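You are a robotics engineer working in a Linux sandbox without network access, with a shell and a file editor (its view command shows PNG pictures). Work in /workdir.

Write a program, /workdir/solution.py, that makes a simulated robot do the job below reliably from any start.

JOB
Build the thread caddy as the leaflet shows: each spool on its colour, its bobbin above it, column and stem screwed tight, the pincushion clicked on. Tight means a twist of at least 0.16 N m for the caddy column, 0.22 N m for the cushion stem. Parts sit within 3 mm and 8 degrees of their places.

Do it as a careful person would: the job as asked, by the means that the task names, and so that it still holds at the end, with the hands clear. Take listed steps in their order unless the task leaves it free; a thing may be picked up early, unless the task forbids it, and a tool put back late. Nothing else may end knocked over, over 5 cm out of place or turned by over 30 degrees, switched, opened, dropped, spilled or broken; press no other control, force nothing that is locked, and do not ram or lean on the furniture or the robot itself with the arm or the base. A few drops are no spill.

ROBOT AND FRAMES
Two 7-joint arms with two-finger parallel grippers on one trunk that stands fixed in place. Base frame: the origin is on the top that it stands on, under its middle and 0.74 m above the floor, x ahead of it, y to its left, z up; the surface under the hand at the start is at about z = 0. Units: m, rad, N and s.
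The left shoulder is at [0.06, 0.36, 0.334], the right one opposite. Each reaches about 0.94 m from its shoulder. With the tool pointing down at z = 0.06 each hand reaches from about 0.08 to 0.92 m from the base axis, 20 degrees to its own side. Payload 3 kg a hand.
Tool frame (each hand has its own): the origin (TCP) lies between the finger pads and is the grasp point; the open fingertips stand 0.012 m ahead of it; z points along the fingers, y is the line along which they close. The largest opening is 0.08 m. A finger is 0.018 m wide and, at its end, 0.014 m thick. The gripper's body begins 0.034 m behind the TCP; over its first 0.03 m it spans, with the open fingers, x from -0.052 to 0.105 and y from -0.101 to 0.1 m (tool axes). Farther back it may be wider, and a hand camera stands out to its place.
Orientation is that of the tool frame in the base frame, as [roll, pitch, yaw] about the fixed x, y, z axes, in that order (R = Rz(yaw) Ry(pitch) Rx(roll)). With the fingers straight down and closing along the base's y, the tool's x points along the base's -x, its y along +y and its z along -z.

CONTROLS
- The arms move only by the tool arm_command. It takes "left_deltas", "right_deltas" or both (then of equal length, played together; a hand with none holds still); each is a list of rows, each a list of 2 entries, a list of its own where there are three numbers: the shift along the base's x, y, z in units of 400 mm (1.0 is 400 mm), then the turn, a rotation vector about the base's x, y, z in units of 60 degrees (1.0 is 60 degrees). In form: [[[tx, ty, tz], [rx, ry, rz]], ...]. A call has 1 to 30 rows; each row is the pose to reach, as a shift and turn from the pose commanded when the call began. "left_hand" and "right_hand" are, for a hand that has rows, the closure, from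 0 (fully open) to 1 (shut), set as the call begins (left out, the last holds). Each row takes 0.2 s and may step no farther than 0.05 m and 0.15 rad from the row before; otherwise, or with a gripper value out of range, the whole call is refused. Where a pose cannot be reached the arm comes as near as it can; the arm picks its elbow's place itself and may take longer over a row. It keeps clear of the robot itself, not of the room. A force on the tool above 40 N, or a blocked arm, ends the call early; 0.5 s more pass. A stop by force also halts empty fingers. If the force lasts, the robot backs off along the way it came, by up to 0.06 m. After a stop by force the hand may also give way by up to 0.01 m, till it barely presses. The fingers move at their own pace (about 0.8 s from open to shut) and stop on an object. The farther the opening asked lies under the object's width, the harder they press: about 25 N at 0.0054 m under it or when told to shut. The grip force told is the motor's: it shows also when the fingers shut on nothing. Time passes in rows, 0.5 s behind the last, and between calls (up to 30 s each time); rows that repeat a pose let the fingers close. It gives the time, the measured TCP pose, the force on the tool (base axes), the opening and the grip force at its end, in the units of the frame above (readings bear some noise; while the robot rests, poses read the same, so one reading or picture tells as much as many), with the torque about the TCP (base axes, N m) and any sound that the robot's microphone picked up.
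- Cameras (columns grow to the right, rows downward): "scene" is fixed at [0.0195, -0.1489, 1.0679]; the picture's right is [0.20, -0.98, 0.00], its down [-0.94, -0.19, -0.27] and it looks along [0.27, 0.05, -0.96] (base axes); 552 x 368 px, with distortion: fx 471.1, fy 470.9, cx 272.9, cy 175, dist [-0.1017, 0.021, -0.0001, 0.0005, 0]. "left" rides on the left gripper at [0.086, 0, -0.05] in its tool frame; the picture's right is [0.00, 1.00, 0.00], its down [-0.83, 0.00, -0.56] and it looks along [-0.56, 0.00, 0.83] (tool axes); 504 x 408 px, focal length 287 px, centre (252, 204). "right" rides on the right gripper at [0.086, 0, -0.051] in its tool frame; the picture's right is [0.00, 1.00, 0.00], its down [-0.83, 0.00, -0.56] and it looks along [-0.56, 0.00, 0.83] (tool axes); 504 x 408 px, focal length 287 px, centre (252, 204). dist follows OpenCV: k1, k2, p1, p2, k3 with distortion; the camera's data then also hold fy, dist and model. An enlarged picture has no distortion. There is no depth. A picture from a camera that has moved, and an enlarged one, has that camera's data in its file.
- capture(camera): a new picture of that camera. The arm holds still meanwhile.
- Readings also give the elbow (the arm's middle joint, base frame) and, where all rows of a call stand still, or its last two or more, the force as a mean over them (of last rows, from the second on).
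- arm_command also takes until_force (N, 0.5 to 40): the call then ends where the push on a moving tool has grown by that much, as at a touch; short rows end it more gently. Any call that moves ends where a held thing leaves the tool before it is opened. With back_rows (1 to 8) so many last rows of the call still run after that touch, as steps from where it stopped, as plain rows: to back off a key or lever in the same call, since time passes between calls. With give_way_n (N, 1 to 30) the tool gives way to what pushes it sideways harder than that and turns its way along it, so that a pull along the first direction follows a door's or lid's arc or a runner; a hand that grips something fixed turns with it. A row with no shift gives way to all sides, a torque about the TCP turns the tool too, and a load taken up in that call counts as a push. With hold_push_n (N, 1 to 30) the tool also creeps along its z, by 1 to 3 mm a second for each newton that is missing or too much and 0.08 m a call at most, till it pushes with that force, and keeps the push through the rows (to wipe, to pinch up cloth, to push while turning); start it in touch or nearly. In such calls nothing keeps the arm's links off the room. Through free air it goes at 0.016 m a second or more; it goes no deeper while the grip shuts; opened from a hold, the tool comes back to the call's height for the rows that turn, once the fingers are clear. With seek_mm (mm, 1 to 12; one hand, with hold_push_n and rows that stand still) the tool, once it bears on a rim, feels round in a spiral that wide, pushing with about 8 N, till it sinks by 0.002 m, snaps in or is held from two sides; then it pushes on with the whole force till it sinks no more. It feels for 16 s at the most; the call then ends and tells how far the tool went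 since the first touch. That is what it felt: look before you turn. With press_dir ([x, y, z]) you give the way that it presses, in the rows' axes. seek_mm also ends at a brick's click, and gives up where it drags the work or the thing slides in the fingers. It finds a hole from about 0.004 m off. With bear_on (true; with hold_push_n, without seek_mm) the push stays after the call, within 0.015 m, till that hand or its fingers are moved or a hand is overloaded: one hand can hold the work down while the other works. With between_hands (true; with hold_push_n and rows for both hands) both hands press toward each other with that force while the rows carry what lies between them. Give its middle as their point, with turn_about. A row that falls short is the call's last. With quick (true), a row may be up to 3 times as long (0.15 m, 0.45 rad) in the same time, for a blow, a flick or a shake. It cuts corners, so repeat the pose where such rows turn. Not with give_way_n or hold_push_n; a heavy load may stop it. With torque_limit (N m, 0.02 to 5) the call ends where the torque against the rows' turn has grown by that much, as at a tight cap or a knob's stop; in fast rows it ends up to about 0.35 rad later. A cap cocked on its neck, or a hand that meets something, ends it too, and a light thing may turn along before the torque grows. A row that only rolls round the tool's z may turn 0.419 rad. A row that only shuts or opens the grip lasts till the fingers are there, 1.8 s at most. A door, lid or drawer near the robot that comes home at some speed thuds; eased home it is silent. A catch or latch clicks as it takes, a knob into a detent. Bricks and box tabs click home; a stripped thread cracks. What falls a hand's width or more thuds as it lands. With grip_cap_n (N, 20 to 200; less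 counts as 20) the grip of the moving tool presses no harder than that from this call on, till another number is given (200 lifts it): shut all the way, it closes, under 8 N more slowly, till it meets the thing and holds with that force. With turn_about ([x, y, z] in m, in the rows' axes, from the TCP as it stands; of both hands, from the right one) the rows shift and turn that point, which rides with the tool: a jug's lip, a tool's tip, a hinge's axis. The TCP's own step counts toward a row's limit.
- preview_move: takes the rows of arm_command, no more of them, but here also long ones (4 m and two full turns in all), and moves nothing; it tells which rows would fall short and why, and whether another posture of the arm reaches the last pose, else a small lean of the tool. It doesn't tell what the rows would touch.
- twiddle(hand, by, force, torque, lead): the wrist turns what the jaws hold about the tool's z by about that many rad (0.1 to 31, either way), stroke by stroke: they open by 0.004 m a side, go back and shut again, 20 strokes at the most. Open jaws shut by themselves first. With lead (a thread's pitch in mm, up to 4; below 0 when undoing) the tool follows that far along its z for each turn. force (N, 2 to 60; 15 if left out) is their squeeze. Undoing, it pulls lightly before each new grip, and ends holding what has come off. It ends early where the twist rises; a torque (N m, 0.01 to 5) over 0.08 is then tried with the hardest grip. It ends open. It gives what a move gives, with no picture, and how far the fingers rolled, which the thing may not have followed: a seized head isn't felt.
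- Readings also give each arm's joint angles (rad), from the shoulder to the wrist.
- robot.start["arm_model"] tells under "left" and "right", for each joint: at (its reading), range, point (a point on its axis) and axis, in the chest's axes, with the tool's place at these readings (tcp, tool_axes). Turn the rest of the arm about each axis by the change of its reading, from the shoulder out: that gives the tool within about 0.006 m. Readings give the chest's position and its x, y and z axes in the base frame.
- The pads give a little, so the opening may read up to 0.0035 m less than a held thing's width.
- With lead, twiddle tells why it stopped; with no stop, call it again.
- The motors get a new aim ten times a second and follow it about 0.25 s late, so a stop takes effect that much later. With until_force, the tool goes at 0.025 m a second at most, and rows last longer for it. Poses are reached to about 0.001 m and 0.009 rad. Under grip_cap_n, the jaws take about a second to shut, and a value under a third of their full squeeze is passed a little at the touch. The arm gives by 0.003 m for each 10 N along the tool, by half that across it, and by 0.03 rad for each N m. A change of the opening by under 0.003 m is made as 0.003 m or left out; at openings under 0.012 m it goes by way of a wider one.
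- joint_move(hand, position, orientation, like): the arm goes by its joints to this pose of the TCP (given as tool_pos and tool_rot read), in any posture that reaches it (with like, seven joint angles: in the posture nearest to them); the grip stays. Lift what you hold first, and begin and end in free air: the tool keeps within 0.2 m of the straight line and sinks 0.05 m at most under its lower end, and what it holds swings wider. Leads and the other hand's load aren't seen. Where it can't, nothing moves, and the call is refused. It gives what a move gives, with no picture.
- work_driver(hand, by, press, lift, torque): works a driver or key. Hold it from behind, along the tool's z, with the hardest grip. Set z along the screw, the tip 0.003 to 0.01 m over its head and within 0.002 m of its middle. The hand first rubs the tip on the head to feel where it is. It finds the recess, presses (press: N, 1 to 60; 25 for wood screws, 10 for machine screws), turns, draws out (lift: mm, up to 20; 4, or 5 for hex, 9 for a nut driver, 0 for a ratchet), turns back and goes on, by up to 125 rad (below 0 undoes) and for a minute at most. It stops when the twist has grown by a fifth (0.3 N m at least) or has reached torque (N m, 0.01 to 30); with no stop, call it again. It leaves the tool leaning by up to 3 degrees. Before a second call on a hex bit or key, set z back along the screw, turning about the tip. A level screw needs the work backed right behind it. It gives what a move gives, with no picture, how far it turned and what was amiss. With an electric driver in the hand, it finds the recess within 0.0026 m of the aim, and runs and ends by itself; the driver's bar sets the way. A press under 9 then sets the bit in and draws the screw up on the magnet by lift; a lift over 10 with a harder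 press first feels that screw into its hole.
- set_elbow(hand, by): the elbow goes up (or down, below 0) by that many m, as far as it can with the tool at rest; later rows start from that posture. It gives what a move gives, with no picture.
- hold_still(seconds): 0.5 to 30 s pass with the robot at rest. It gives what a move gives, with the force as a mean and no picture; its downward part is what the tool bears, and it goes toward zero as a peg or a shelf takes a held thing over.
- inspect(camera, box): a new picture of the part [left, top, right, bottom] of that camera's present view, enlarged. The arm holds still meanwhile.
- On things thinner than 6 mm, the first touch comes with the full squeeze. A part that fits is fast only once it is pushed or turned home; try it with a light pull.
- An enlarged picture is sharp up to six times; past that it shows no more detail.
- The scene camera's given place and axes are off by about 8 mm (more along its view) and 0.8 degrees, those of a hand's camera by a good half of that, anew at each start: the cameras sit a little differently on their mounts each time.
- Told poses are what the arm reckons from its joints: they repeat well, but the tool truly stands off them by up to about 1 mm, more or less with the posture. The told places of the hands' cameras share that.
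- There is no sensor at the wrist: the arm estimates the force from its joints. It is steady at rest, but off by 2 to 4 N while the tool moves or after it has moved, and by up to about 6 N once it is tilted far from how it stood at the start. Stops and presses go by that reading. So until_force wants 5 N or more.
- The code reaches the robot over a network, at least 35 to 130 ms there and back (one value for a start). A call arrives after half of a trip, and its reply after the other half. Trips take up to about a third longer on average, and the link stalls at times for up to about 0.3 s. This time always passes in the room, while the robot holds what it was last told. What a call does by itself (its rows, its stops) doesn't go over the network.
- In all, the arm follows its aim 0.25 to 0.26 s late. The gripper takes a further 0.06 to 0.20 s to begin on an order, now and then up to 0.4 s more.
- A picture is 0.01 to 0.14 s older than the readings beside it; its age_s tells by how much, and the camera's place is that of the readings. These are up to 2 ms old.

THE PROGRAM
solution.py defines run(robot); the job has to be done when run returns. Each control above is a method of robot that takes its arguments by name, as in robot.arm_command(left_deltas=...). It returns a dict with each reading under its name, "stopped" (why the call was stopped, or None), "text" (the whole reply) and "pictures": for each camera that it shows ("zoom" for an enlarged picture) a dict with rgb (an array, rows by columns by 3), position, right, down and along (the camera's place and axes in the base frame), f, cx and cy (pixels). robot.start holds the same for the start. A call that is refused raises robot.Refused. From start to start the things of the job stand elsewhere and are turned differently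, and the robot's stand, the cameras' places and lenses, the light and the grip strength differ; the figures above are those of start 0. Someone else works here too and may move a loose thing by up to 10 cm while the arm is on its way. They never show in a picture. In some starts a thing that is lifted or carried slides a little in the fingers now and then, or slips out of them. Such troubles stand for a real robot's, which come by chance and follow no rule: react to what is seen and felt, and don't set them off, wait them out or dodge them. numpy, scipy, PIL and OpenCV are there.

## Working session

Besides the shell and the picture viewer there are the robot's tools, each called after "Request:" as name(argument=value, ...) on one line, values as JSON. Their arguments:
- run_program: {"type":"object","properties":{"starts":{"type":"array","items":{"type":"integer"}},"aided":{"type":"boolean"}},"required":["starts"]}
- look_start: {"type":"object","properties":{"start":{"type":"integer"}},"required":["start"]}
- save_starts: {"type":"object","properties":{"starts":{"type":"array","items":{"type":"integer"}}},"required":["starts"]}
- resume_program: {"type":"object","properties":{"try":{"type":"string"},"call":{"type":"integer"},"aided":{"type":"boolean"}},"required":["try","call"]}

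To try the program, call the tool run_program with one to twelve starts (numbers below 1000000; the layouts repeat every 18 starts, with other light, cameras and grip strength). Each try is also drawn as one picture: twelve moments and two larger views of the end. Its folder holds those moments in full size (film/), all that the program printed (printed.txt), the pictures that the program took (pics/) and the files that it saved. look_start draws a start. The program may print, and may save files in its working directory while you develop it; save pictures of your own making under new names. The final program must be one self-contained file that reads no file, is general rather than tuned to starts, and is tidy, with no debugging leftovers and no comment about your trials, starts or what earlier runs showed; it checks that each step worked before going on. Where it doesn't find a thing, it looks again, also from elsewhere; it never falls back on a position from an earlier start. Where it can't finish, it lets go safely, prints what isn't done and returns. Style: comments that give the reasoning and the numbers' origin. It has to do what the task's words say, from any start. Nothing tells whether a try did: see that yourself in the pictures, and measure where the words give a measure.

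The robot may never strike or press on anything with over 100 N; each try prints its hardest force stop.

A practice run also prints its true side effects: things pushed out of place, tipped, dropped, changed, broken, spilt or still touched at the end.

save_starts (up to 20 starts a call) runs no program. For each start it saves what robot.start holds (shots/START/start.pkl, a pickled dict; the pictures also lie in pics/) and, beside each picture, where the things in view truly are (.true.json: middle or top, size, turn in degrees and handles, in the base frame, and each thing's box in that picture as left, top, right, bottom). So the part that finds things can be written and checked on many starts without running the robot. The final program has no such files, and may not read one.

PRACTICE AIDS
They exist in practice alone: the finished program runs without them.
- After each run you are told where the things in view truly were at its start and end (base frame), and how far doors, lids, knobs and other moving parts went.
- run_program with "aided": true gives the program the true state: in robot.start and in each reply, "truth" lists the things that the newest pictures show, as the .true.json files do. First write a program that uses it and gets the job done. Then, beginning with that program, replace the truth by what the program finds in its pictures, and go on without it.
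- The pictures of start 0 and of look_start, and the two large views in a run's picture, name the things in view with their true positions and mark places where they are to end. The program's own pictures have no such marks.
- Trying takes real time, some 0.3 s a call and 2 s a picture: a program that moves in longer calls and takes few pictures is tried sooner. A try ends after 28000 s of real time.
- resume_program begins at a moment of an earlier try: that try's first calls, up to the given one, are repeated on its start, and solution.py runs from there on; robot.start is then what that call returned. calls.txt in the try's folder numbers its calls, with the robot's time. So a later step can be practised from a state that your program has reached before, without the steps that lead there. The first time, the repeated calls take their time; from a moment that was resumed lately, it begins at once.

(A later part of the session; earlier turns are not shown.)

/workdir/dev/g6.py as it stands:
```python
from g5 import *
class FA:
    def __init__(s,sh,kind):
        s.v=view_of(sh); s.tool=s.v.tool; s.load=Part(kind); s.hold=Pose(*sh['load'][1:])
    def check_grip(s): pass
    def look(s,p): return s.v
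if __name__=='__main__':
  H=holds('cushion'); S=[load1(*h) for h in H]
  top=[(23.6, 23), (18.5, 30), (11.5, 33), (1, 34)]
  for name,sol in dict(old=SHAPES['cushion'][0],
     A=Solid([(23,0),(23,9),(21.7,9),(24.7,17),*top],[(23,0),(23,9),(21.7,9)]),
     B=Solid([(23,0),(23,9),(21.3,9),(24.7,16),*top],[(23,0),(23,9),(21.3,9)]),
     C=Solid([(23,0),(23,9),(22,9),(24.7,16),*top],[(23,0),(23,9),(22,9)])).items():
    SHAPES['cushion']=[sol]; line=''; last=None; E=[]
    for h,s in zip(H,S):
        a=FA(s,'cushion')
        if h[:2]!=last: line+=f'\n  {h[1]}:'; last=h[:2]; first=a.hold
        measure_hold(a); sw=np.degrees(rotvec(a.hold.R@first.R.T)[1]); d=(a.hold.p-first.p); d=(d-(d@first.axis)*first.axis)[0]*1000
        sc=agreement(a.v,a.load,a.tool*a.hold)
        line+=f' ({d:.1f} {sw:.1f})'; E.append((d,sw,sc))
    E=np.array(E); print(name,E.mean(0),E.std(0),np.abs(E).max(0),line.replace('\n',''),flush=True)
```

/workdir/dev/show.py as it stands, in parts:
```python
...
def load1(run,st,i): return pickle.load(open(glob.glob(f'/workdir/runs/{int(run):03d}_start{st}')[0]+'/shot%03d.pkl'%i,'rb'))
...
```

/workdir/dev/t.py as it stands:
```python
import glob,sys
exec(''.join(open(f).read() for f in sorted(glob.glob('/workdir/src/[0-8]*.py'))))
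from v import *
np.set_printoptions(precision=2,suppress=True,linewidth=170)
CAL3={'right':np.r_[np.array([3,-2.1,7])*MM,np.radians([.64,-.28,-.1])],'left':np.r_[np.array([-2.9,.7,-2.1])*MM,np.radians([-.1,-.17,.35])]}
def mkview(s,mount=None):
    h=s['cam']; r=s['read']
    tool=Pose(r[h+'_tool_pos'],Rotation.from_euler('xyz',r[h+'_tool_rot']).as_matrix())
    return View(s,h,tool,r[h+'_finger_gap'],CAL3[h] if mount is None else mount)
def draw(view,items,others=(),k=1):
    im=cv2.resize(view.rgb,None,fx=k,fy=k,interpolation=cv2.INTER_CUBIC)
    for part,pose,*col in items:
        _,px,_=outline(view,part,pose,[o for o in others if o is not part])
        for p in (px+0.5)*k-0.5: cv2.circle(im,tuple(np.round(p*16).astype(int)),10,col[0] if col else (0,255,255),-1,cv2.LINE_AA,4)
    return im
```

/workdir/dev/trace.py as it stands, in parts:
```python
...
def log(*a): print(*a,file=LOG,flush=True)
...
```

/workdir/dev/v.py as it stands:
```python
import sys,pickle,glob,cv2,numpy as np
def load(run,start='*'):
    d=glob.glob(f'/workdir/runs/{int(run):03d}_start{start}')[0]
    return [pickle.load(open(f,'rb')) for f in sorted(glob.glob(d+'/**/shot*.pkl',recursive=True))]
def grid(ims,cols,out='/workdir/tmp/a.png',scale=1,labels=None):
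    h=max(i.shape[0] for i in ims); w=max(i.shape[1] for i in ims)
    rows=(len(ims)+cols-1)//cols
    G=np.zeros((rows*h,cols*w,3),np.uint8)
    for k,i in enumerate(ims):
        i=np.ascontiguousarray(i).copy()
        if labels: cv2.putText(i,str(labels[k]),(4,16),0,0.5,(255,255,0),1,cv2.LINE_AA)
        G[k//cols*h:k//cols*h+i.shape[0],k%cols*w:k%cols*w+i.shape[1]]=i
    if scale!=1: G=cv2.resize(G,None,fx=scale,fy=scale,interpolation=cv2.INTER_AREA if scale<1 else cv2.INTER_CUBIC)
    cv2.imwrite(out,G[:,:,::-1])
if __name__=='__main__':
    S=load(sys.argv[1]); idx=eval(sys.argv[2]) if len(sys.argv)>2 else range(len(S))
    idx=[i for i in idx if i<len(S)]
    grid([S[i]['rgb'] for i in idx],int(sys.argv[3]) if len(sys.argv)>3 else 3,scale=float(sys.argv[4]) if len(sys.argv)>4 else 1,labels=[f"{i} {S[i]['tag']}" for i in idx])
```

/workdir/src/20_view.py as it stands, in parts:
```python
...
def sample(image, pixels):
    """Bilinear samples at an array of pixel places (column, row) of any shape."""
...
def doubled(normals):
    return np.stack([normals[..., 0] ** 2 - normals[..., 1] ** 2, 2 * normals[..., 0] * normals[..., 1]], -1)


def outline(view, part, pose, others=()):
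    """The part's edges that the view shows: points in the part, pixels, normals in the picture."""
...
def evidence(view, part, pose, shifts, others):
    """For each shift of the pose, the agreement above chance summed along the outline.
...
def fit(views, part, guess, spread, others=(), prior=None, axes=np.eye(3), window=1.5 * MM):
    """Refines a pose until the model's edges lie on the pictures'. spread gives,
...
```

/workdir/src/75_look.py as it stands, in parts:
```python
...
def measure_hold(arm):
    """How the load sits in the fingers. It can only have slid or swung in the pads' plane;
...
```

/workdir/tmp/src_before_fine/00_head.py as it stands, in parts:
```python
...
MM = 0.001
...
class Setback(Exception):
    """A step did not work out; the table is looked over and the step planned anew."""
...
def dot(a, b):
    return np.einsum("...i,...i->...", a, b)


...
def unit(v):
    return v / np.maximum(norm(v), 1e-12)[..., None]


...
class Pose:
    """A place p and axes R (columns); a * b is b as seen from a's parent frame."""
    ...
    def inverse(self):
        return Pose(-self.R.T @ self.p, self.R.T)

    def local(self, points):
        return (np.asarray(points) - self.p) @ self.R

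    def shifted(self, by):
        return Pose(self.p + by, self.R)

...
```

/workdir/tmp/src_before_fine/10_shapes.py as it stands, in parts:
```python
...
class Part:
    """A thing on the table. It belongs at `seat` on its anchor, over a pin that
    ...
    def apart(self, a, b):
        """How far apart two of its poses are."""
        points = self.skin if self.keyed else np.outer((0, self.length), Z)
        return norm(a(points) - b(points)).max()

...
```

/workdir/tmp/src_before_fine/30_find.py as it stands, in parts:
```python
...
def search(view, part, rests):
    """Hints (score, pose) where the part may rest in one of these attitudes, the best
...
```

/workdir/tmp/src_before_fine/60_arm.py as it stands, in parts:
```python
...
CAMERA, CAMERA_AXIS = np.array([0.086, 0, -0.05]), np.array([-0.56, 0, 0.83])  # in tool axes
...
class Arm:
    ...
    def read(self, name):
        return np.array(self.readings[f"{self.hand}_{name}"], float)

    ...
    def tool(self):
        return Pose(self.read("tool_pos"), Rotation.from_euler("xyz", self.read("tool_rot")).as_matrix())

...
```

```bash
cd /workdir/dev; grep -v "^  shot" ../runs/033_start59/log.txt | cut -c1-200 | sed -n '38,600p' | grep -v "joint  ->.*g[0-9]*  $" | grep -v "arm_c  ->.*g[0-9]*  $" | grep -v "FEEL left -\?0\." | grep -v "until_force.*g[0-9]*  $"
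```

```text
  SEAT 0.98 [ 0.46 -0.18  0.58] [332.1 39.9 119.6 | ax 0.0 0.0 | yaw -1.3]
#### staging blue spool
  c34 t1428 r arm_c {'right_hand': 0.5125} -> [334.6  37.1 267.8] gap 38.6 F[ 0.2 -0.4 -1.9] g0  
  LOCATE 0.80 blue spool [380.0 337.0 4.2 | ax -0.0 -0.0 | yaw -3.9]
  LOCATE 0.79 blue spool [379.9 336.8 4.5 | ax -0.0 -0.0 | yaw -3.9]
  c47 t1444 r arm_c {'right_hand': 1.0} -> [379.9 336.2  49.7] gap 27.7 F[-1.5  1.6  1.9] g33  
  c48 t1446 r arm_c  -> [379.6 336.6 128.5] gap 0.0 F[-0.8  2.6  1.4] g26  stopped in row 4 (right hand): the held thing left the tool; the commanded pose is now the measured one
====  blue spool
  wall 157 cpu 11
  RECOVER
  c49 t1447 l hold_ {'seconds': 1.0} -> [246.3 791.4 712.4] gap 15.4 F[0.4 1.9 2.6] g0  
  ANCHOR 0.69 [310.5 79.4 110.2 | ax 0.0 0.0 | yaw -1.3]
  NOT ON PIN 0.09
  RECOGNISE spool [353.64 370.73  18.5 ] lean 90 -> (array([353.59, 370.4 ,  19.27]), 'lean 90 brg 127', '0.88') last 0.88 2.3s
     base [310.5 79.4 0.2 | ax 0.0 0.0 | yaw -2.5]
     tier [310.5 79.4 110.2 | ax 0.0 0.0 | yaw -1.3]
     blue spool [368.8 350.5 18.5 | ax -34.7 45.6 | yaw 127.3]
     pink bobbin [319.3 334.4 4.0 | ax 0.0 0.0 | yaw 5.0]
     purple bobbin [277.3 260.8 4.0 | ax 0.0 0.0 | yaw 2.2]
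     blue bobbin [281.7 -127.0 4.0 | ax 0.0 0.0 | yaw -3.4]
     cushion [458.9 343.7 4.0 | ax 0.0 0.0 | yaw -1.0]
  MISSING []
  PLAN blue spool ('blue spool', 'l 3.67 hd  -53 p -0.92 d0', 'l 1.05 hd  130 p 0.65 d0', '[551.4 -21.1 0.0 | ax 0.0 0.0 | yaw 0.0]') 0.0s
  c86 t1532 l arm_c {'left_hand': 0.5125} -> [246.6 791.1 712.6] gap 39.5 F[-0.6  1.6  1.7] g0  
  LOCATE 0.67 blue spool [339.7 389.9 18.8 | ax 34.8 -45.5 | yaw 76.3]
  LOCATE 0.68 blue spool [339.4 389.6 18.9 | ax 34.7 -45.6 | yaw 76.2]
  c95 t1545 l arm_c {'left_hand': 1.0} -> [354.4 369.3  26.1] gap 27.7 F[3.2 2.5 1.6] g33  
  HOLD 0.78 [9.05 -0.10 24.68 | sw -37.0 side -0.1]
  DEST [551.4 -21.1 0.0 | ax 0.0 0.0 | yaw 0.0] l 1.04 hd  130 p 0.65 d0
  HOLD 0.72 [9.46 0.10 24.42 | sw -37.0 side 0.0]
  FEEL left 1.0
  c107 t1563 l arm_c {'left_hand': 0.5125} -> [556.  -27.2  24.5] gap 38.9 F[3.1 0.6 1.9] g0  
  PLAN blue spool ('blue spool', 'r 0.65 hd  -70 p -0.25 d0', 'r 1.17 hd  179 p -0.25 d0', 'None') 0.0s
  c113 t1574 r arm_c {'right_hand': 0.5125} -> [ 246.6 -791.7  712.6] gap 38.9 F[-1.5  1.4  0.4] g0  
  LOCATE 0.87 blue spool [551.3 -20.2 0.3 | ax -0.0 0.0 | yaw 130.0]
  LOCATE 0.83 blue spool [551.2 -20.2 0.5 | ax -0.0 0.0 | yaw 130.0]
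  c126 t1589 r arm_c {'right_hand': 1.0} -> [551.6 -20.2  45.4] gap 28.3 F[-1.4  1.1 -0.1] g33  
  HOLD 0.85 [-10.94 0.40 43.70 | sw 14.1 side 0.2]
  DEST None r 1.17 hd  179 p -0.25 d0
  HOLD 0.82 [-10.98 0.12 43.40 | sw 14.2 side 0.2]
  LOOKOUT [-17.32  10.     0.  ]
  HOLD 0.81 [-11.15 0.28 43.70 | sw 14.3 side 0.2]
  ANCHOR 0.78 [310.3 79.6 110.2 | ax 0.0 0.0 | yaw -1.3]
  c143 t1612 r arm_c {'right_hand': 0.5125} -> [265.5  81.3 165.5] gap 39.2 F[-1.1  1.9  0.9] g0  
  LOOKOUT [-34.64  20.     0.  ]
  SEAT 0.92 [0.07 0.04 0.47] [265.3 80.7 120.2 | ax 0.0 0.0 | yaw -1.3]
#### staging pink bobbin
  c148 t1625 r arm_c {'right_hand': 0.61875} -> [230.7 101.2 277.8] gap 30.2 F[0.3 1.2 0.1] g0  
  LOCATE 0.73 pink bobbin [319.4 334.3 4.6 | ax 0.0 -0.0 | yaw 5.0]
  LOCATE 0.60 pink bobbin [319.3 334.3 4.8 | ax 0.0 -0.0 | yaw 5.0]
  c158 t1636 r arm_c {'right_hand': 1.0} -> [324.3 329.8  23.2] gap 19.0 F[-1.5  1.3 -0.9] g33  
  HOLD 0.77 [4.62 -0.09 18.01 | sw -33.5 side -0.1]
  DEST [556.7 -18.9 17.2 | ax -53.8 -19.6 | yaw 20.0] r 4.64 hd -160 p -0.99 d0
  HOLD 0.74 [6.82 0.55 20.02 | sw -34.4 side 0.0]
  DEST [556.7 -18.9 17.2 | ax -53.8 -19.6 | yaw 20.0] r 4.57 hd -160 p -0.97 d0
  HOLD 0.76 [7.00 -0.09 19.51 | sw -34.5 side -0.0]
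  c172 t1654 r arm_c {'right_hand': 0.61875} -> [537.6 -25.4  21.6] gap 30.8 F[0.1 1.4 1.1] g0  
====  pink bobbin
  wall 612 cpu 55
  PLAN pink bobbin ('pink bobbin', 'r 2.62 hd  110 p 0.25 d0', 'r 0.65 hd -150 p 0.00 d0', '[554.1 -26.0 10.2 | ax -28.6 49.6 | yaw 120.0]') 0.0s
  c174 t1660 r arm_c {'right_hand': 0.72875} -> [537.7 -25.6  87.4] gap 21.8 F[0.3 2.5 0.1] g0  
  SETBACK in locate : the pink bobbin is not where it was (last agreement 0.14)
  RECOVER
  c181 t1671 l hold_ {'seconds': 1.0} -> [246.2 791.  712.4] gap 38.9 F[2.2 0.8 0.5] g0  
  c210 t1718 r joint  -> [356.6 130.6 297.4] gap 21.8 F[-1.4  0.   0.6] g0 dq 0.16 
  ANCHOR 0.76 [310.4 79.3 110.3 | ax 0.0 0.0 | yaw -1.3]
  NOT ON PIN 0.10
  RECOGNISE bobbin [531.32 -29.52   5.85] lean 0 -> (array([530.98, -29.85,   7.09]), 'lean 0 brg 0', '0.89') last 0.89 0.8s
     base [310.4 79.3 0.3 | ax 0.0 0.0 | yaw -2.5]
     tier [310.4 79.3 110.3 | ax 0.0 0.0 | yaw -1.3]
     pink bobbin [531.0 -29.8 0.0 | ax 0.0 0.0 | yaw -0.5]
     purple bobbin [277.5 260.8 4.0 | ax 0.0 0.0 | yaw 1.3]
     blue bobbin [281.8 -126.9 4.0 | ax 0.0 0.0 | yaw -1.9]
     cushion [459.0 343.7 4.0 | ax 0.0 0.0 | yaw -3.8]
  MISSING []
  PLAN pink bobbin ('pink bobbin', 'r 0.57 hd   50 p 0.25 d0', 'r 0.96 hd -121 p 0.25 d0', 'None') 0.0s
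  c216 t1736 r arm_c {'right_hand': 0.61875} -> [508.9 -42.6 121.6] gap 30.8 F[-1.3  0.5  1.4] g0  
  LOCATE 0.82 pink bobbin [531.1 -30.0 0.7 | ax 0.0 0.0 | yaw -0.5]
  LOCATE 0.70 pink bobbin [531.6 -29.9 0.8 | ax 0.0 0.0 | yaw -0.5]
  c226 t1745 r arm_c {'right_hand': 1.0} -> [532.2 -29.5  17.3] gap 19.6 F[-2.3  2.8  1.6] g32  
  HOLD 0.84 [4.72 0.11 15.73 | sw -14.2 side 0.1]
  DEST None r 0.99 hd -121 p 0.25 d0
  HOLD 0.89 [5.03 0.22 15.68 | sw -14.4 side 0.1]
  HOLD 0.88 [4.81 0.12 16.34 | sw -14.1 side 0.2]
  ANCHOR 0.77 [310.7 79.7 110.5 | ax 0.0 0.0 | yaw -1.5]
  c242 t1764 r arm_c {'right_hand': 0.61875} -> [333.7 117.  187.8] gap 30.5 F[-1.8  2.1  2. ] g0  
  SEAT 0.71 [ 0.24 -0.1   0.92] [334.1 118.1 170.5 | ax 0.0 0.0 | yaw -1.5]
#### staging purple bobbin
  c247 t1776 r arm_c {'right_hand': 0.61875} -> [333.6 116.9 249.8] gap 30.5 F[-2.9  2.4 -0.1] g0  
  LOCATE 0.85 purple bobbin [277.3 260.9 4.5 | ax -0.0 0.0 | yaw 1.3]
  LOCATE 0.67 purple bobbin [277.5 261.0 4.9 | ax -0.0 0.0 | yaw 1.3]
  c256 t1785 r arm_c {'right_hand': 1.0} -> [281.9 265.7  22.5] gap 19.0 F[-3.8  0.5  0.3] g33  
  HOLD 0.56 [5.45 -0.57 16.49 | sw -27.7 side 0.1]
  DEST [461.6 -16.9 0.0 | ax 0.0 0.0 | yaw 0.0] r 0.95 hd -161 p 0.48 d0
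  HOLD 0.56 [13.22 -0.69 14.24 | sw -41.9 side 0.1]
  DEST [461.6 -16.9 0.0 | ax 0.0 0.0 | yaw 0.0] r 3.54 hd  149 p 0.73 d20
  SETBACK in measure_hold : the purple bobbin is not seen in the fingers (last agreement 0.33)
====  purple bobbin
  wall 903 cpu 86
  RECOVER
  c268 t1799 l hold_ {'seconds': 1.0} -> [246.7 791.  712.3] gap 38.9 F[ 2.6 -0.2  1.1] g0  
  REFUSED 271 joint_move joint_move was refused: it found no way there; nothing moved
     base [310.4 79.1 0.5 | ax 0.0 0.0 | yaw -2.5]
     tier [310.4 79.1 110.5 | ax 0.0 0.0 | yaw -1.6]
     blue bobbin [281.6 -126.9 4.0 | ax 0.0 0.0 | yaw -3.1]
     cushion [459.0 343.5 4.0 | ax 0.0 0.0 | yaw -2.7]
  MISSING []
  HOLD 0.81 [4.73 -0.03 18.42 | sw -33.5 side 0.1]
  DEST None r 1.51 hd  127 p 0.58 d0
  HOLD 0.78 [4.43 0.29 18.05 | sw -33.4 side 0.1]
  LOOKOUT [20.  0.  0.]
  HOLD 0.76 [4.82 0.24 17.82 | sw -33.4 side 0.1]
  ANCHOR 0.70 [310.7 79.7 110.5 | ax 0.0 0.0 | yaw -1.4]
  c313 t1867 r arm_c {'right_hand': 0.61875} -> [336.1  35.7 188.5] gap 30.2 F[0.3 0.6 0.5] g0  
  LOOKOUT [-20.   -34.64   0.  ]
  SEAT 0.72 [ 0.22 -0.05  0.23] [332.3 40.2 170.5 | ax 0.0 0.0 | yaw -1.4]
#### staging blue bobbin
  c318 t1878 r arm_c {'right_hand': 0.61875} -> [316.2   1.1 251.9] gap 30.2 F[-0.1  1.4 -0.6] g0  
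  LOCATE 0.79 blue bobbin [282.2 -126.9 4.4 | ax 0.0 -0.0 | yaw -3.1]
  LOCATE 0.64 blue bobbin [282.0 -127.0 4.6 | ax 0.0 -0.0 | yaw -3.1]
  c331 t1891 r arm_c {'right_hand': 1.0} -> [ 288.9 -126.8   22.5] gap 19.0 F[-2.8  0.6  0.6] g33  
  HOLD 0.70 [4.66 0.56 18.48 | sw -33.4 side 0.0]
  DEST [557.1 -18.8 17.2 | ax -53.8 -19.6 | yaw 20.0] r 4.68 hd -160 p -0.99 d0
  HOLD 0.85 [4.80 0.14 18.05 | sw -33.2 side 0.0]
  c343 t1907 r arm_c {'right_hand': 0.61875} -> [540.5 -24.5  23. ] gap 30.0 F[0.8 1.1 0.8] g0  
====  blue bobbin
  wall 1179 cpu 99
  PLAN blue bobbin ('blue bobbin', 'l 2.77 hd  110 p 0.25 d0', 'l 0.66 hd -150 p -0.00 d0', '[554.5 -25.8 10.2 | ax -28.6 49.6 | yaw 120.0]') 0.0s
  c346 t1917 r joint  -> [ 505.  -728.5  692.2] gap 30.0 F[-3.8 -0.1  0.2] g0 dq 0.16 
  c348 t1920 l arm_c {'left_hand': 0.72875} -> [246.8 791.  712.8] gap 21.8 F[ 1.   1.  -0.2] g0  
  SETBACK in locate : the blue bobbin is not where it was (last agreement 0.17)
  RECOVER
  c354 t1930 l hold_ {'seconds': 1.0} -> [551.7 -21.1  77.2] gap 21.8 F[2.2 3.3 1.1] g0  
  ANCHOR 0.72 [310.7 79.9 109.7 | ax 0.0 0.0 | yaw -1.8]
  NOT ON PIN 0.11
  RECOGNISE bobbin [568.26  -9.9    5.85] lean 0 -> (array([568.32, -10.04,   6.33]), 'lean 0 brg 0', '0.90') last 0.90 0.7s
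     base [310.7 79.9 -0.3 | ax 0.0 0.0 | yaw -2.5]
     tier [310.7 79.9 109.7 | ax 0.0 0.0 | yaw -1.8]
     blue bobbin [568.3 -10.0 0.0 | ax 0.0 0.0 | yaw -0.3]
     cushion [459.0 343.5 4.0 | ax 0.0 0.0 | yaw -4.5]
  MISSING []
  PLAN blue bobbin ('blue bobbin', 'r 0.58 hd   80 p 0.25 d0', 'r 1.02 hd   -1 p 0.25 d0', 'None') 0.0s
  c388 t1995 r arm_c {'right_hand': 0.61875} -> [567.8 -35.9 121.6] gap 30.0 F[-0.9  1.6  1.6] g0  
  LOCATE 0.88 blue bobbin [568.6 -10.2 0.2 | ax 0.0 -0.0 | yaw -0.3]
  LOCATE 0.78 blue bobbin [568.4 -9.9 0.6 | ax 0.0 -0.0 | yaw -0.3]
  c396 t2002 r arm_c {'right_hand': 1.0} -> [568.  -10.1  17.8] gap 19.3 F[-0.6  0.2  2.2] g33  
  HOLD 0.92 [3.87 0.22 16.67 | sw -14.2 side -0.1]
  DEST None r 1.07 hd   -1 p 0.25 d0
  HOLD 0.87 [4.30 0.27 16.87 | sw -14.6 side -0.1]
  HOLD 0.85 [4.56 -0.15 16.73 | sw -14.4 side -0.0]
  ANCHOR 0.72 [310.7 79.6 109.9 | ax 0.0 0.0 | yaw -1.5]
  c412 t2022 r arm_c {'right_hand': 0.61875} -> [266.   80.9 186.6] gap 30.2 F[-1.9  2.6  2.4] g0  
  LOOKOUT [ 0.  0. 25.]
  SEAT 0.87 [-0.68 -0.34  1.17] [265.8 80.8 169.9 | ax 0.0 0.0 | yaw -1.5]
====  cushion
  wall 1413 cpu 121
  PLAN cushion ('cushion', 'l 0.25 hd   -0 p 0.00 d0', 'l 0.34 hd   23 p 0.00 d0', 'None') 0.0s
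  c420 t2036 l arm_c {'left_hand': 0.26249999999999996} -> [245.9 791.  712.4] gap 58.8 F[1.9 1.3 0.3] g0  
  LOCATE 0.80 cushion [459.9 343.5 4.5 | ax -0.0 0.0 | yaw -4.5]
  LOCATE 0.88 cushion [459.1 343.5 5.3 | ax -0.0 0.0 | yaw -4.5]
  c430 t2047 l arm_c {'left_hand': 1.0} -> [459.4 343.4  22.4] gap 47.6 F[2.4 1.8 0.3] g33  
  HOLD 0.88 [-0.04 0.04 16.35 | sw 0.2 side -0.0]
  DEST None l 0.34 hd  -67 p -0.00 d0
  HOLD 0.88 [0.12 -0.03 16.49 | sw 0.5 side -0.0]
  LOOKOUT [20.  0.  0.]
  HOLD 0.90 [-0.45 0.08 16.92 | sw 0.1 side -0.1]
  ANCHOR 0.77 [310.8 79.0 136.2 | ax 0.0 0.0 | yaw -1.2]
  c445 t2065 l arm_c {'hold_push_n': 12} -> [311.   78.8 233.4] gap 47.6 F[1.3 1.5 9.8] g33  
  c446 t2067 l arm_c {'hold_push_n': 18} -> [311.2  78.7 233.2] gap 47.6 F[-1.3  4.5 19.7] g33  
  c447 t2070 l arm_c {'hold_push_n': 24} -> [310.7  78.9 232.4] gap 47.6 F[-1.6  7.2 22.5] g33  
     TEXT heard: snap
  c448 t2073 l arm_c {'hold_push_n': 4} -> [310.6  78.9 232.4] gap 47.6 F[1.6 4.4 3.7] g33  
  c449 t2074 l arm_c {'left_hand': 0.26249999999999996} -> [310.9  79.1 231.1] gap 58.8 F[3.4 1.9 1.1] g0  
```

```bash
cd /workdir/dev; cat > g16.py <<'E'
# sequence replay of all hold measurements with different rules for the final choice
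from g7 import *
import t,sys
def chains(kind,runs=('027','029','030','031','032','033')):
    out=[]
    for r in runs:
      for d in sorted(glob.glob(f'/workdir/runs/{r}_start*')):
        L=open(d+'/log.txt').read().split('\n'); cur=[]; on=False; k=(int(r),int(d.split('start')[1]))
        for i,l in enumerate(L):
            if "_hand': 1.0" in l: cur=[]; on=True
            if ('HOLD' in l or 'in measure_hold' in l) and on and (m:=re.search(r'shot (\d+)',L[i-1])): cur.append(int(m.group(1)))
            if 'FEEL' in l and on and cur:
                on=False; a=load1(*k,cur[0])
                if a['load'] and a['load'][0].endswith(kind): out.append((k,cur,Pose(*a['load'][1:]),a['load'][0]))
    return out
def view_angle(h,part): return np.degrees(np.arccos(unit(h.local(CAMERA)-part.middle)[2]))
if __name__=='__main__':
  for kind in sys.argv[1:]:
    rec=[]
    def measure(view, part, expected, guesses, shifts, spread, others=(), axes=np.eye(3)):
        rated = []
        for guess in guesses:
            merits = evidence(view, part, guess, shifts, others)
            rated.append((merits.max(), guess.shifted(shifts[merits.argmax()])))
        starts = [expected, *(pose for _, pose in sorted(rated, key=lambda r: -r[0])[:4])]
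        poses = [fit([view], part, start, spread, others, expected, axes, 0.8 * MM) for start in starts]
        poses+=[fit([view], part, expected, np.array(spread)*[k,1,k,1,k,1], others, expected, axes, 0.8 * MM) for k in (.1,.05)]
        F=[]
        for p in poses:
            _,px,nr=outline(view,part,p); a=dot(sample(view.field,px),doubled(nr)); _,first,inv,cnt=np.unique(np.round(px/4),axis=0,return_index=True,return_inverse=True,return_counts=True)
            h=view.tool.inverse()*p; F.append(dict(p=h.p,R=h.R,a=a,first=first,cnt=cnt[inv.ravel()]))
        rec[-1]['c']=F; raise Setback()
    t.measure=measure
    for k,cur,first,name in chains(kind):
        for i in cur:
            a=FA(load1(*k,i),kind); a.hold=first; rec.append(dict(key=k+(i,),name=name,first=(first.p,first.R),angle=view_angle(first,a.load)))
            try: measure_hold(a)
            except Setback: pass
    pickle.dump(rec,open(f'../tmp/cands_{kind}.pkl','wb')); print(kind,len(rec),flush=True)
E
export OMP_NUM_THREADS=1; (timeout 560 python3 g16.py bobbin column cushion tier > /tmp/a.txt 2>&1 &) ; timeout 560 python3 g16.py spool stem > /tmp/b.txt 2>&1; cat /tmp/a.txt /tmp/b.txt
cat > g17.py <<'E'
from t import *
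import pickle
E=lambda c,z=.2:(c['a'][c['first']]-z).sum()
W=lambda c,k,z=.2:((c['a']-z)/c['cnt']**k).sum()
rules={'E':E,'E.5':lambda c:E(c,.5),'EA':lambda c:E(c)*c['a'].mean(),'EAA':lambda c:E(c)*c['a'].mean()**2,'all':lambda c:W(c,0),'sqrt':lambda c:W(c,.5),'sqrt.4':lambda c:W(c,.5,.4),'mean':lambda c:c['a'].mean()}
for kind in ('bobbin','spool','stem','column','cushion','tier'):
    R=pickle.load(open(f'../tmp/cands_{kind}.pkl','rb')); part=Part(kind); ang=np.array([r['angle'] for r in R])
    groups={'side':abs(ang-90)<12,'end':ang<14}; groups['rest']=~groups['side']&~groups['end']
    print('==',kind,{g:m.sum() for g,m in groups.items()})
    for use in ([0,1,2,3,4],[5,0,1,2,3,4],[6,0,1,2,3,4]):
      for n,f in rules.items():
        D=[]
        for r in R:
            C=[r['c'][i] for i in use]; m=np.array([f(c) for c in C]); m[0]*=1.04; c=C[m.argmax()]
            D.append(part.apart(Pose(c['p'],c['R']),Pose(*r['first']))*1000)
        D=np.array(D); print(use[0],f'{n:7}',' | '.join(f'{g} mean {D[m].mean():.2f} >1.5: {(D[m]>1.5).sum():2d} >2.5: {(D[m]>2.5).sum():2d}' for g,m in groups.items() if m.any()))
E
python3 g17.py
```

```text
bobbin 563
column 63
cushion 66
tier 61
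spool 538
stem 63
== bobbin {'side': np.int64(57), 'end': np.int64(47), 'rest': np.int64(459)}
0 E       side mean 1.36 >1.5: 17 >2.5:  8 | end mean 1.04 >1.5:  3 >2.5:  3 | rest mean 0.67 >1.5: 15 >2.5:  5
0 E.5     side mean 1.16 >1.5: 13 >2.5:  4 | end mean 0.87 >1.5:  1 >2.5:  1 | rest mean 0.66 >1.5: 14 >2.5:  4
0 EA      side mean 1.17 >1.5: 13 >2.5:  4 | end mean 0.87 >1.5:  1 >2.5:  1 | rest mean 0.66 >1.5: 14 >2.5:  4
0 EAA     side mean 1.17 >1.5: 13 >2.5:  4 | end mean 0.80 >1.5:  1 >2.5:  0 | rest mean 0.66 >1.5: 14 >2.5:  4
0 all     side mean 0.95 >1.5:  9 >2.5:  1 | end mean 0.89 >1.5:  5 >2.5:  0 | rest mean 0.67 >1.5: 16 >2.5:  6
0 sqrt    side mean 1.28 >1.5: 15 >2.5:  6 | end mean 1.03 >1.5:  5 >2.5:  2 | rest mean 0.67 >1.5: 16 >2.5:  6
0 sqrt.4  side mean 1.15 >1.5: 12 >2.5:  2 | end mean 0.91 >1.5:  4 >2.5:  1 | rest mean 0.67 >1.5: 16 >2.5:  6
0 mean    side mean 0.93 >1.5:  9 >2.5:  1 | end mean 0.75 >1.5:  1 >2.5:  0 | rest mean 0.66 >1.5: 15 >2.5:  4
5 E       side mean 1.23 >1.5: 15 >2.5:  7 | end mean 0.86 >1.5:  3 >2.5:  3 | rest mean 0.56 >1.5:  9 >2.5:  5
5 E.5     side mean 1.03 >1.5: 11 >2.5:  3 | end mean 0.59 >1.5:  0 >2.5:  0 | rest mean 0.56 >1.5: 11 >2.5:  4
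5 EA      side mean 1.05 >1.5: 11 >2.5:  4 | end mean 0.62 >1.5:  1 >2.5:  0 | rest mean 0.56 >1.5: 11 >2.5:  4
5 EAA     side mean 1.02 >1.5: 10 >2.5:  3 | end mean 0.67 >1.5:  2 >2.5:  0 | rest mean 0.56 >1.5: 11 >2.5:  4
5 all     side mean 0.80 >1.5:  7 >2.5:  1 | end mean 0.75 >1.5:  4 >2.5:  0 | rest mean 0.56 >1.5: 12 >2.5:  6
5 sqrt    side mean 0.98 >1.5: 10 >2.5:  3 | end mean 0.78 >1.5:  4 >2.5:  1 | rest mean 0.56 >1.5: 10 >2.5:  6
5 sqrt.4  side mean 1.00 >1.5: 10 >2.5:  2 | end mean 0.69 >1.5:  3 >2.5:  0 | rest mean 0.57 >1.5: 13 >2.5:  6
5 mean    side mean 0.76 >1.5:  7 >2.5:  1 | end mean 0.52 >1.5:  0 >2.5:  0 | rest mean 0.54 >1.5:  9 >2.5:  4
6 E       side mean 1.13 >1.5: 13 >2.5:  6 | end mean 0.89 >1.5:  4 >2.5:  3 | rest mean 0.53 >1.5:  9 >2.5:  5
6 E.5     side mean 1.02 >1.5: 11 >2.5:  3 | end mean 0.69 >1.5:  2 >2.5:  1 | rest mean 0.54 >1.5: 12 >2.5:  4
6 EA      side mean 1.03 >1.5: 11 >2.5:  4 | end mean 0.69 >1.5:  2 >2.5:  1 | rest mean 0.54 >1.5: 12 >2.5:  4
6 EAA     side mean 0.87 >1.5:  9 >2.5:  2 | end mean 0.68 >1.5:  2 >2.5:  0 | rest mean 0.55 >1.5: 12 >2.5:  4
6 all     side mean 0.83 >1.5:  8 >2.5:  1 | end mean 0.76 >1.5:  5 >2.5:  0 | rest mean 0.54 >1.5: 14 >2.5:  7
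6 sqrt    side mean 0.99 >1.5: 10 >2.5:  3 | end mean 0.78 >1.5:  4 >2.5:  1 | rest mean 0.53 >1.5: 13 >2.5:  6
6 sqrt.4  side mean 0.87 >1.5:  9 >2.5:  1 | end mean 0.78 >1.5:  4 >2.5:  1 | rest mean 0.54 >1.5: 14 >2.5:  6
6 mean    side mean 0.78 >1.5:  7 >2.5:  1 | end mean 0.57 >1.5:  2 >2.5:  0 | rest mean 0.52 >1.5: 11 >2.5:  4
== spool {'side': np.int64(22), 'end': np.int64(14), 'rest': np.int64(502)}
0 E       side mean 0.73 >1.5:  1 >2.5:  0 | end mean 0.80 >1.5:  0 >2.5:  0 | rest mean 0.69 >1.5: 17 >2.5:  8
0 E.5     side mean 0.73 >1.5:  1 >2.5:  0 | end mean 0.80 >1.5:  0 >2.5:  0 | rest mean 0.69 >1.5: 17 >2.5:  8
0 EA      side mean 0.73 >1.5:  1 >2.5:  0 | end mean 0.80 >1.5:  0 >2.5:  0 | rest mean 0.69 >1.5: 17 >2.5:  8
0 EAA     side mean 0.73 >1.5:  1 >2.5:  0 | end mean 0.80 >1.5:  0 >2.5:  0 | rest mean 0.69 >1.5: 17 >2.5:  8
0 all     side mean 0.85 >1.5:  2 >2.5:  1 | end mean 1.65 >1.5:  2 >2.5:  2 | rest mean 0.71 >1.5: 19 >2.5: 10
0 sqrt    side mean 0.73 >1.5:  1 >2.5:  0 | end mean 1.65 >1.5:  2 >2.5:  2 | rest mean 0.69 >1.5: 17 >2.5:  8
0 sqrt.4  side mean 0.73 >1.5:  1 >2.5:  0 | end mean 1.65 >1.5:  2 >2.5:  2 | rest mean 0.69 >1.5: 17 >2.5:  8
0 mean    side mean 0.73 >1.5:  1 >2.5:  0 | end mean 0.80 >1.5:  0 >2.5:  0 | rest mean 0.70 >1.5: 19 >2.5:  9
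5 E       side mean 0.66 >1.5:  1 >2.5:  0 | end mean 0.60 >1.5:  0 >2.5:  0 | rest mean 0.62 >1.5: 14 >2.5:  8
5 E.5     side mean 0.71 >1.5:  1 >2.5:  0 | end mean 0.60 >1.5:  0 >2.5:  0 | rest mean 0.63 >1.5: 16 >2.5:  8
5 EA      side mean 0.71 >1.5:  1 >2.5:  0 | end mean 0.60 >1.5:  0 >2.5:  0 | rest mean 0.63 >1.5: 15 >2.5:  8
5 EAA     side mean 0.71 >1.5:  1 >2.5:  0 | end mean 0.60 >1.5:  0 >2.5:  0 | rest mean 0.63 >1.5: 16 >2.5:  8
5 all     side mean 0.83 >1.5:  2 >2.5:  1 | end mean 1.48 >1.5:  2 >2.5:  2 | rest mean 0.63 >1.5: 14 >2.5: 10
5 sqrt    side mean 0.70 >1.5:  1 >2.5:  0 | end mean 1.48 >1.5:  2 >2.5:  2 | rest mean 0.62 >1.5: 15 >2.5:  8
5 sqrt.4  side mean 0.71 >1.5:  1 >2.5:  0 | end mean 1.48 >1.5:  2 >2.5:  2 | rest mean 0.63 >1.5: 15 >2.5:  8
5 mean    side mean 0.69 >1.5:  1 >2.5:  0 | end mean 0.60 >1.5:  0 >2.5:  0 | rest mean 0.62 >1.5: 14 >2.5:  9
6 E       side mean 0.64 >1.5:  1 >2.5:  0 | end mean 0.54 >1.5:  0 >2.5:  0 | rest mean 0.60 >1.5: 15 >2.5:  8
6 E.5     side mean 0.70 >1.5:  1 >2.5:  0 | end mean 0.54 >1.5:  0 >2.5:  0 | rest mean 0.62 >1.5: 17 >2.5:  8
6 EA      side mean 0.70 >1.5:  1 >2.5:  0 | end mean 0.54 >1.5:  0 >2.5:  0 | rest mean 0.61 >1.5: 16 >2.5:  8
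6 EAA     side mean 0.70 >1.5:  1 >2.5:  0 | end mean 0.54 >1.5:  0 >2.5:  0 | rest mean 0.62 >1.5: 16 >2.5:  8
6 all     side mean 0.82 >1.5:  2 >2.5:  1 | end mean 1.43 >1.5:  2 >2.5:  2 | rest mean 0.62 >1.5: 18 >2.5: 11
6 sqrt    side mean 0.69 >1.5:  1 >2.5:  0 | end mean 1.43 >1.5:  2 >2.5:  2 | rest mean 0.60 >1.5: 16 >2.5:  8
6 sqrt.4  side mean 0.70 >1.5:  1 >2.5:  0 | end mean 1.43 >1.5:  2 >2.5:  2 | rest mean 0.61 >1.5: 16 >2.5:  8
6 mean    side mean 0.64 >1.5:  1 >2.5:  0 | end mean 0.52 >1.5:  0 >2.5:  0 | rest mean 0.60 >1.5: 17 >2.5: 10
== stem {'side': np.int64(0), 'end': np.int64(6), 'rest': np.int64(57)}
0 E       end mean 2.58 >1.5:  5 >2.5:  5 | rest mean 0.76 >1.5:  1 >2.5:  0
0 E.5     end mean 2.58 >1.5:  5 >2.5:  5 | rest mean 0.80 >1.5:  2 >2.5:  1
0 EA      end mean 2.58 >1.5:  5 >2.5:  5 | rest mean 0.81 >1.5:  2 >2.5:  1
0 EAA     end mean 2.58 >1.5:  5 >2.5:  5 | rest mean 0.81 >1.5:  2 >2.5:  1
0 all     end mean 2.57 >1.5:  5 >2.5:  5 | rest mean 0.80 >1.5:  2 >2.5:  1
0 sqrt    end mean 2.58 >1.5:  5 >2.5:  5 | rest mean 0.78 >1.5:  1 >2.5:  0
0 sqrt.4  end mean 2.58 >1.5:  5 >2.5:  5 | rest mean 0.81 >1.5:  2 >2.5:  1
0 mean    end mean 2.57 >1.5:  5 >2.5:  5 | rest mean 0.78 >1.5:  1 >2.5:  1
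5 E       end mean 2.56 >1.5:  5 >2.5:  5 | rest mean 0.73 >1.5:  1 >2.5:  0
5 E.5     end mean 2.56 >1.5:  5 >2.5:  5 | rest mean 0.77 >1.5:  2 >2.5:  1
5 EA      end mean 2.56 >1.5:  5 >2.5:  5 | rest mean 0.77 >1.5:  2 >2.5:  1
5 EAA     end mean 2.56 >1.5:  5 >2.5:  5 | rest mean 0.77 >1.5:  2 >2.5:  1
5 all     end mean 2.56 >1.5:  5 >2.5:  5 | rest mean 0.73 >1.5:  2 >2.5:  1
5 sqrt    end mean 2.56 >1.5:  5 >2.5:  5 | rest mean 0.69 >1.5:  1 >2.5:  0
5 sqrt.4  end mean 2.56 >1.5:  5 >2.5:  5 | rest mean 0.76 >1.5:  2 >2.5:  1
5 mean    end mean 2.56 >1.5:  5 >2.5:  5 | rest mean 0.70 >1.5:  2 >2.5:  1
6 E       end mean 2.55 >1.5:  5 >2.5:  5 | rest mean 0.73 >1.5:  1 >2.5:  0
6 E.5     end mean 2.55 >1.5:  5 >2.5:  5 | rest mean 0.78 >1.5:  2 >2.5:  1
6 EA      end mean 2.55 >1.5:  5 >2.5:  5 | rest mean 0.77 >1.5:  2 >2.5:  1
6 EAA     end mean 2.55 >1.5:  5 >2.5:  5 | rest mean 0.78 >1.5:  2 >2.5:  1
6 all     end mean 2.55 >1.5:  5 >2.5:  5 | rest mean 0.71 >1.5:  2 >2.5:  1
6 sqrt    end mean 2.55 >1.5:  5 >2.5:  5 | rest mean 0.70 >1.5:  1 >2.5:  0
6 sqrt.4  end mean 2.55 >1.5:  5 >2.5:  5 | rest mean 0.74 >1.5:  2 >2.5:  1
6 mean    end mean 2.55 >1.5:  5 >2.5:  5 | rest mean 0.67 >1.5:  2 >2.5:  1
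== column {'side': np.int64(0), 'end': np.int64(0), 'rest': np.int64(63)}
0 E       rest mean 1.55 >1.5: 18 >2.5:  7
0 E.5     rest mean 1.54 >1.5: 18 >2.5:  7
0 EA      rest mean 1.54 >1.5: 18 >2.5:  7
0 EAA     rest mean 1.54 >1.5: 18 >2.5:  7
0 all     rest mean 1.56 >1.5: 18 >2.5:  7
0 sqrt    rest mean 1.52 >1.5: 17 >2.5:  7
0 sqrt.4  rest mean 1.53 >1.5: 17 >2.5:  7
0 mean    rest mean 1.54 >1.5: 18 >2.5:  7
5 E       rest mean 1.33 >1.5: 16 >2.5:  7
5 E.5     rest mean 1.42 >1.5: 17 >2.5:  7
5 EA      rest mean 1.39 >1.5: 17 >2.5:  7
5 EAA     rest mean 1.46 >1.5: 19 >2.5:  7
5 all     rest mean 1.32 >1.5: 16 >2.5:  7
5 sqrt    rest mean 1.31 >1.5: 17 >2.5:  7
5 sqrt.4  rest mean 1.37 >1.5: 18 >2.5:  7
5 mean    rest mean 1.36 >1.5: 17 >2.5:  8
6 E       rest mean 1.32 >1.5: 18 >2.5:  7
6 E.5     rest mean 1.42 >1.5: 18 >2.5:  7
6 EA      rest mean 1.38 >1.5: 18 >2.5:  7
6 EAA     rest mean 1.43 >1.5: 19 >2.5:  7
6 all     rest mean 1.26 >1.5: 17 >2.5:  7
6 sqrt    rest mean 1.32 >1.5: 18 >2.5:  7
6 sqrt.4  rest mean 1.38 >1.5: 20 >2.5:  7
6 mean    rest mean 1.32 >1.5: 18 >2.5:  8
== cushion {'side': np.int64(3), 'end': np.int64(0), 'rest': np.int64(63)}
0 E       side mean 1.56 >1.5:  1 >2.5:  0 | rest mean 0.88 >1.5:  6 >2.5:  3
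0 E.5     side mean 1.50 >1.5:  1 >2.5:  0 | rest mean 0.87 >1.5:  6 >2.5:  3
0 EA      side mean 1.50 >1.5:  1 >2.5:  0 | rest mean 0.87 >1.5:  6 >2.5:  3
0 EAA     side mean 1.50 >1.5:  1 >2.5:  0 | rest mean 0.88 >1.5:  6 >2.5:  3
0 all     side mean 1.56 >1.5:  1 >2.5:  0 | rest mean 0.86 >1.5:  6 >2.5:  3
0 sqrt    side mean 1.56 >1.5:  1 >2.5:  0 | rest mean 0.87 >1.5:  6 >2.5:  3
0 sqrt.4  side mean 1.50 >1.5:  1 >2.5:  0 | rest mean 0.87 >1.5:  6 >2.5:  3
0 mean    side mean 1.56 >1.5:  1 >2.5:  0 | rest mean 0.85 >1.5:  6 >2.5:  3
5 E       side mean 1.18 >1.5:  1 >2.5:  0 | rest mean 0.80 >1.5:  5 >2.5:  3
5 E.5     side mean 1.18 >1.5:  1 >2.5:  0 | rest mean 0.82 >1.5:  6 >2.5:  3
5 EA      side mean 1.18 >1.5:  1 >2.5:  0 | rest mean 0.83 >1.5:  6 >2.5:  3
5 EAA     side mean 1.18 >1.5:  1 >2.5:  0 | rest mean 0.83 >1.5:  6 >2.5:  3
5 all     side mean 1.18 >1.5:  1 >2.5:  0 | rest mean 0.77 >1.5:  5 >2.5:  3
5 sqrt    side mean 1.18 >1.5:  1 >2.5:  0 | rest mean 0.77 >1.5:  5 >2.5:  3
5 sqrt.4  side mean 1.18 >1.5:  1 >2.5:  0 | rest mean 0.79 >1.5:  6 >2.5:  3
5 mean    side mean 1.18 >1.5:  1 >2.5:  0 | rest mean 0.74 >1.5:  5 >2.5:  3
6 E       side mean 1.16 >1.5:  1 >2.5:  0 | rest mean 0.74 >1.5:  5 >2.5:  3
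6 E.5     side mean 1.16 >1.5:  1 >2.5:  0 | rest mean 0.79 >1.5:  6 >2.5:  3
6 EA      side mean 1.16 >1.5:  1 >2.5:  0 | rest mean 0.79 >1.5:  6 >2.5:  3
6 EAA     side mean 1.16 >1.5:  1 >2.5:  0 | rest mean 0.81 >1.5:  6 >2.5:  3
6 all     side mean 1.16 >1.5:  1 >2.5:  0 | rest mean 0.74 >1.5:  5 >2.5:  3
6 sqrt    side mean 1.16 >1.5:  1 >2.5:  0 | rest mean 0.75 >1.5:  6 >2.5:  3
6 sqrt.4  side mean 1.16 >1.5:  1 >2.5:  0 | rest mean 0.76 >1.5:  6 >2.5:  3
6 mean    side mean 1.16 >1.5:  1 >2.5:  0 | rest mean 0.72 >1.5:  5 >2.5:  3
== tier {'side': np.int64(0), 'end': np.int64(0), 'rest': np.int64(61)}
0 E       rest mean 1.18 >1.5:  5 >2.5:  3
0 E.5     rest mean 1.18 >1.5:  5 >2.5:  3
0 EA      rest mean 1.18 >1.5:  5 >2.5:  3
0 EAA     rest mean 1.18 >1.5:  5 >2.5:  3
0 all     rest mean 1.18 >1.5:  5 >2.5:  3
0 sqrt    rest mean 1.18 >1.5:  5 >2.5:  3
0 sqrt.4  rest mean 1.18 >1.5:  5 >2.5:  3
0 mean    rest mean 1.18 >1.5:  5 >2.5:  3
5 E       rest mean 1.14 >1.5:  5 >2.5:  3
5 E.5     rest mean 1.14 >1.5:  5 >2.5:  3
5 EA      rest mean 1.14 >1.5:  5 >2.5:  3
5 EAA     rest mean 1.14 >1.5:  6 >2.5:  3
5 all     rest mean 1.14 >1.5:  5 >2.5:  3
5 sqrt    rest mean 1.14 >1.5:  5 >2.5:  3
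5 sqrt.4  rest mean 1.14 >1.5:  5 >2.5:  3
5 mean    rest mean 1.14 >1.5:  5 >2.5:  3
6 E       rest mean 1.11 >1.5:  6 >2.5:  3
6 E.5     rest mean 1.12 >1.5:  5 >2.5:  3
6 EA      rest mean 1.12 >1.5:  6 >2.5:  3
6 EAA     rest mean 1.12 >1.5:  6 >2.5:  3
6 all     rest mean 1.10 >1.5:  5 >2.5:  3
6 sqrt    rest mean 1.10 >1.5:  5 >2.5:  3
6 sqrt.4  rest mean 1.11 >1.5:  6 >2.5:  3
6 mean    rest mean 1.10 >1.5:  5 >2.5:  3
```

```bash
cd /workdir/dev; cat > g18.py <<'E'
from t import *
import pickle
E=lambda c,z=.2:(c['a'][c['first']]-z).sum()
for kind in ('bobbin','spool','stem','column','cushion','tier'):
    R=pickle.load(open(f'../tmp/cands_{kind}.pkl','rb')); part=Part(kind)
    for r in R:
        out=[]
        for f in (E,lambda c:c['a'].mean()):
            C=r['c'][:5]; m=np.array([f(c) for c in C]); m[0]*=1.04; c=C[m.argmax()]
            out.append((part.apart(Pose(c['p'],c['R']),Pose(*r['first']))*1000,c['a'].mean()))
        if abs(out[0][0]-out[1][0])>.8 or (kind=='bobbin' and abs(r['angle']-90)<12 and out[1][0]>1.5): print(r['key'],r['name'],'%.0f'%r['angle'],'E %.1f (%.2f)'%out[0],'mean %.1f (%.2f)'%out[1],'tight %.2f'%r['c'][5]['a'].mean())
E
python3 g18.py
```

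```text
(27, 43, 62) teal bobbin 87 E 3.0 (0.58) mean 0.7 (0.63) tight 0.65
(27, 46, 61) teal bobbin 82 E 1.6 (0.80) mean 1.6 (0.80) tight 0.81
(29, 62, 75) teal bobbin 4 E 5.2 (0.77) mean 1.6 (0.96) tight 0.95
(29, 62, 77) teal bobbin 4 E 5.9 (0.74) mean 1.5 (0.96) tight 0.95
(29, 62, 79) teal bobbin 4 E 4.8 (0.68) mean 1.2 (0.96) tight 0.96
(29, 65, 76) teal bobbin 17 E 0.6 (0.91) mean 1.6 (0.90) tight 0.91
(29, 65, 116) red bobbin 82 E 1.5 (0.71) mean 1.5 (0.71) tight -0.08
(29, 65, 117) red bobbin 82 E 2.0 (0.73) mean 2.0 (0.73) tight 0.01
(29, 65, 163) pink bobbin 82 E 4.4 (0.67) mean 1.3 (0.82) tight 0.47
(29, 67, 154) blue bobbin 68 E 3.9 (0.81) mean 1.0 (0.87) tight 0.55
(29, 70, 80) yellow bobbin 87 E 1.8 (0.76) mean 0.7 (0.79) tight 0.78
(29, 70, 82) yellow bobbin 87 E 3.1 (0.59) mean 0.5 (0.78) tight 0.78
(29, 70, 151) pink bobbin 87 E 3.1 (0.61) mean 0.6 (0.69) tight 0.69
(29, 70, 153) pink bobbin 87 E 2.8 (0.62) mean 2.1 (0.76) tight 0.84
(32, 59, 40) purple bobbin 88 E 2.8 (0.66) mean 2.8 (0.66) tight -0.07
(32, 59, 41) purple bobbin 88 E 2.2 (0.66) mean 2.2 (0.66) tight 0.06
(32, 59, 42) purple bobbin 88 E 2.4 (0.65) mean 2.4 (0.65) tight -0.05
(32, 59, 47) blue bobbin 88 E 2.0 (0.63) mean 0.8 (0.74) tight 0.73
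(33, 59, 34) pink bobbin 87 E 2.4 (0.74) mean 2.4 (0.74) tight -0.04
(33, 59, 35) pink bobbin 87 E 2.2 (0.76) mean 2.2 (0.76) tight -0.01
(33, 59, 57) purple bobbin 88 E 3.2 (0.56) mean 1.0 (0.66) tight 0.68
(33, 59, 58) purple bobbin 88 E 9.1 (0.61) mean 0.5 (0.72) tight 0.71
(29, 65, 54) yellow spool 77 E 0.5 (0.73) mean 2.1 (0.76) tight 0.73
(29, 65, 56) yellow spool 77 E 0.5 (0.73) mean 2.9 (0.78) tight 0.73
(29, 55, 134) stem 45 E 1.4 (0.53) mean 3.5 (0.55) tight 0.48
(27, 53, 18) column 47 E 0.7 (0.59) mean 2.2 (0.62) tight 0.58
(29, 58, 19) column 15 E 1.8 (0.74) mean 0.8 (0.73) tight 0.70
(29, 59, 19) column 47 E 1.4 (0.78) mean 0.5 (0.76) tight 0.77
```

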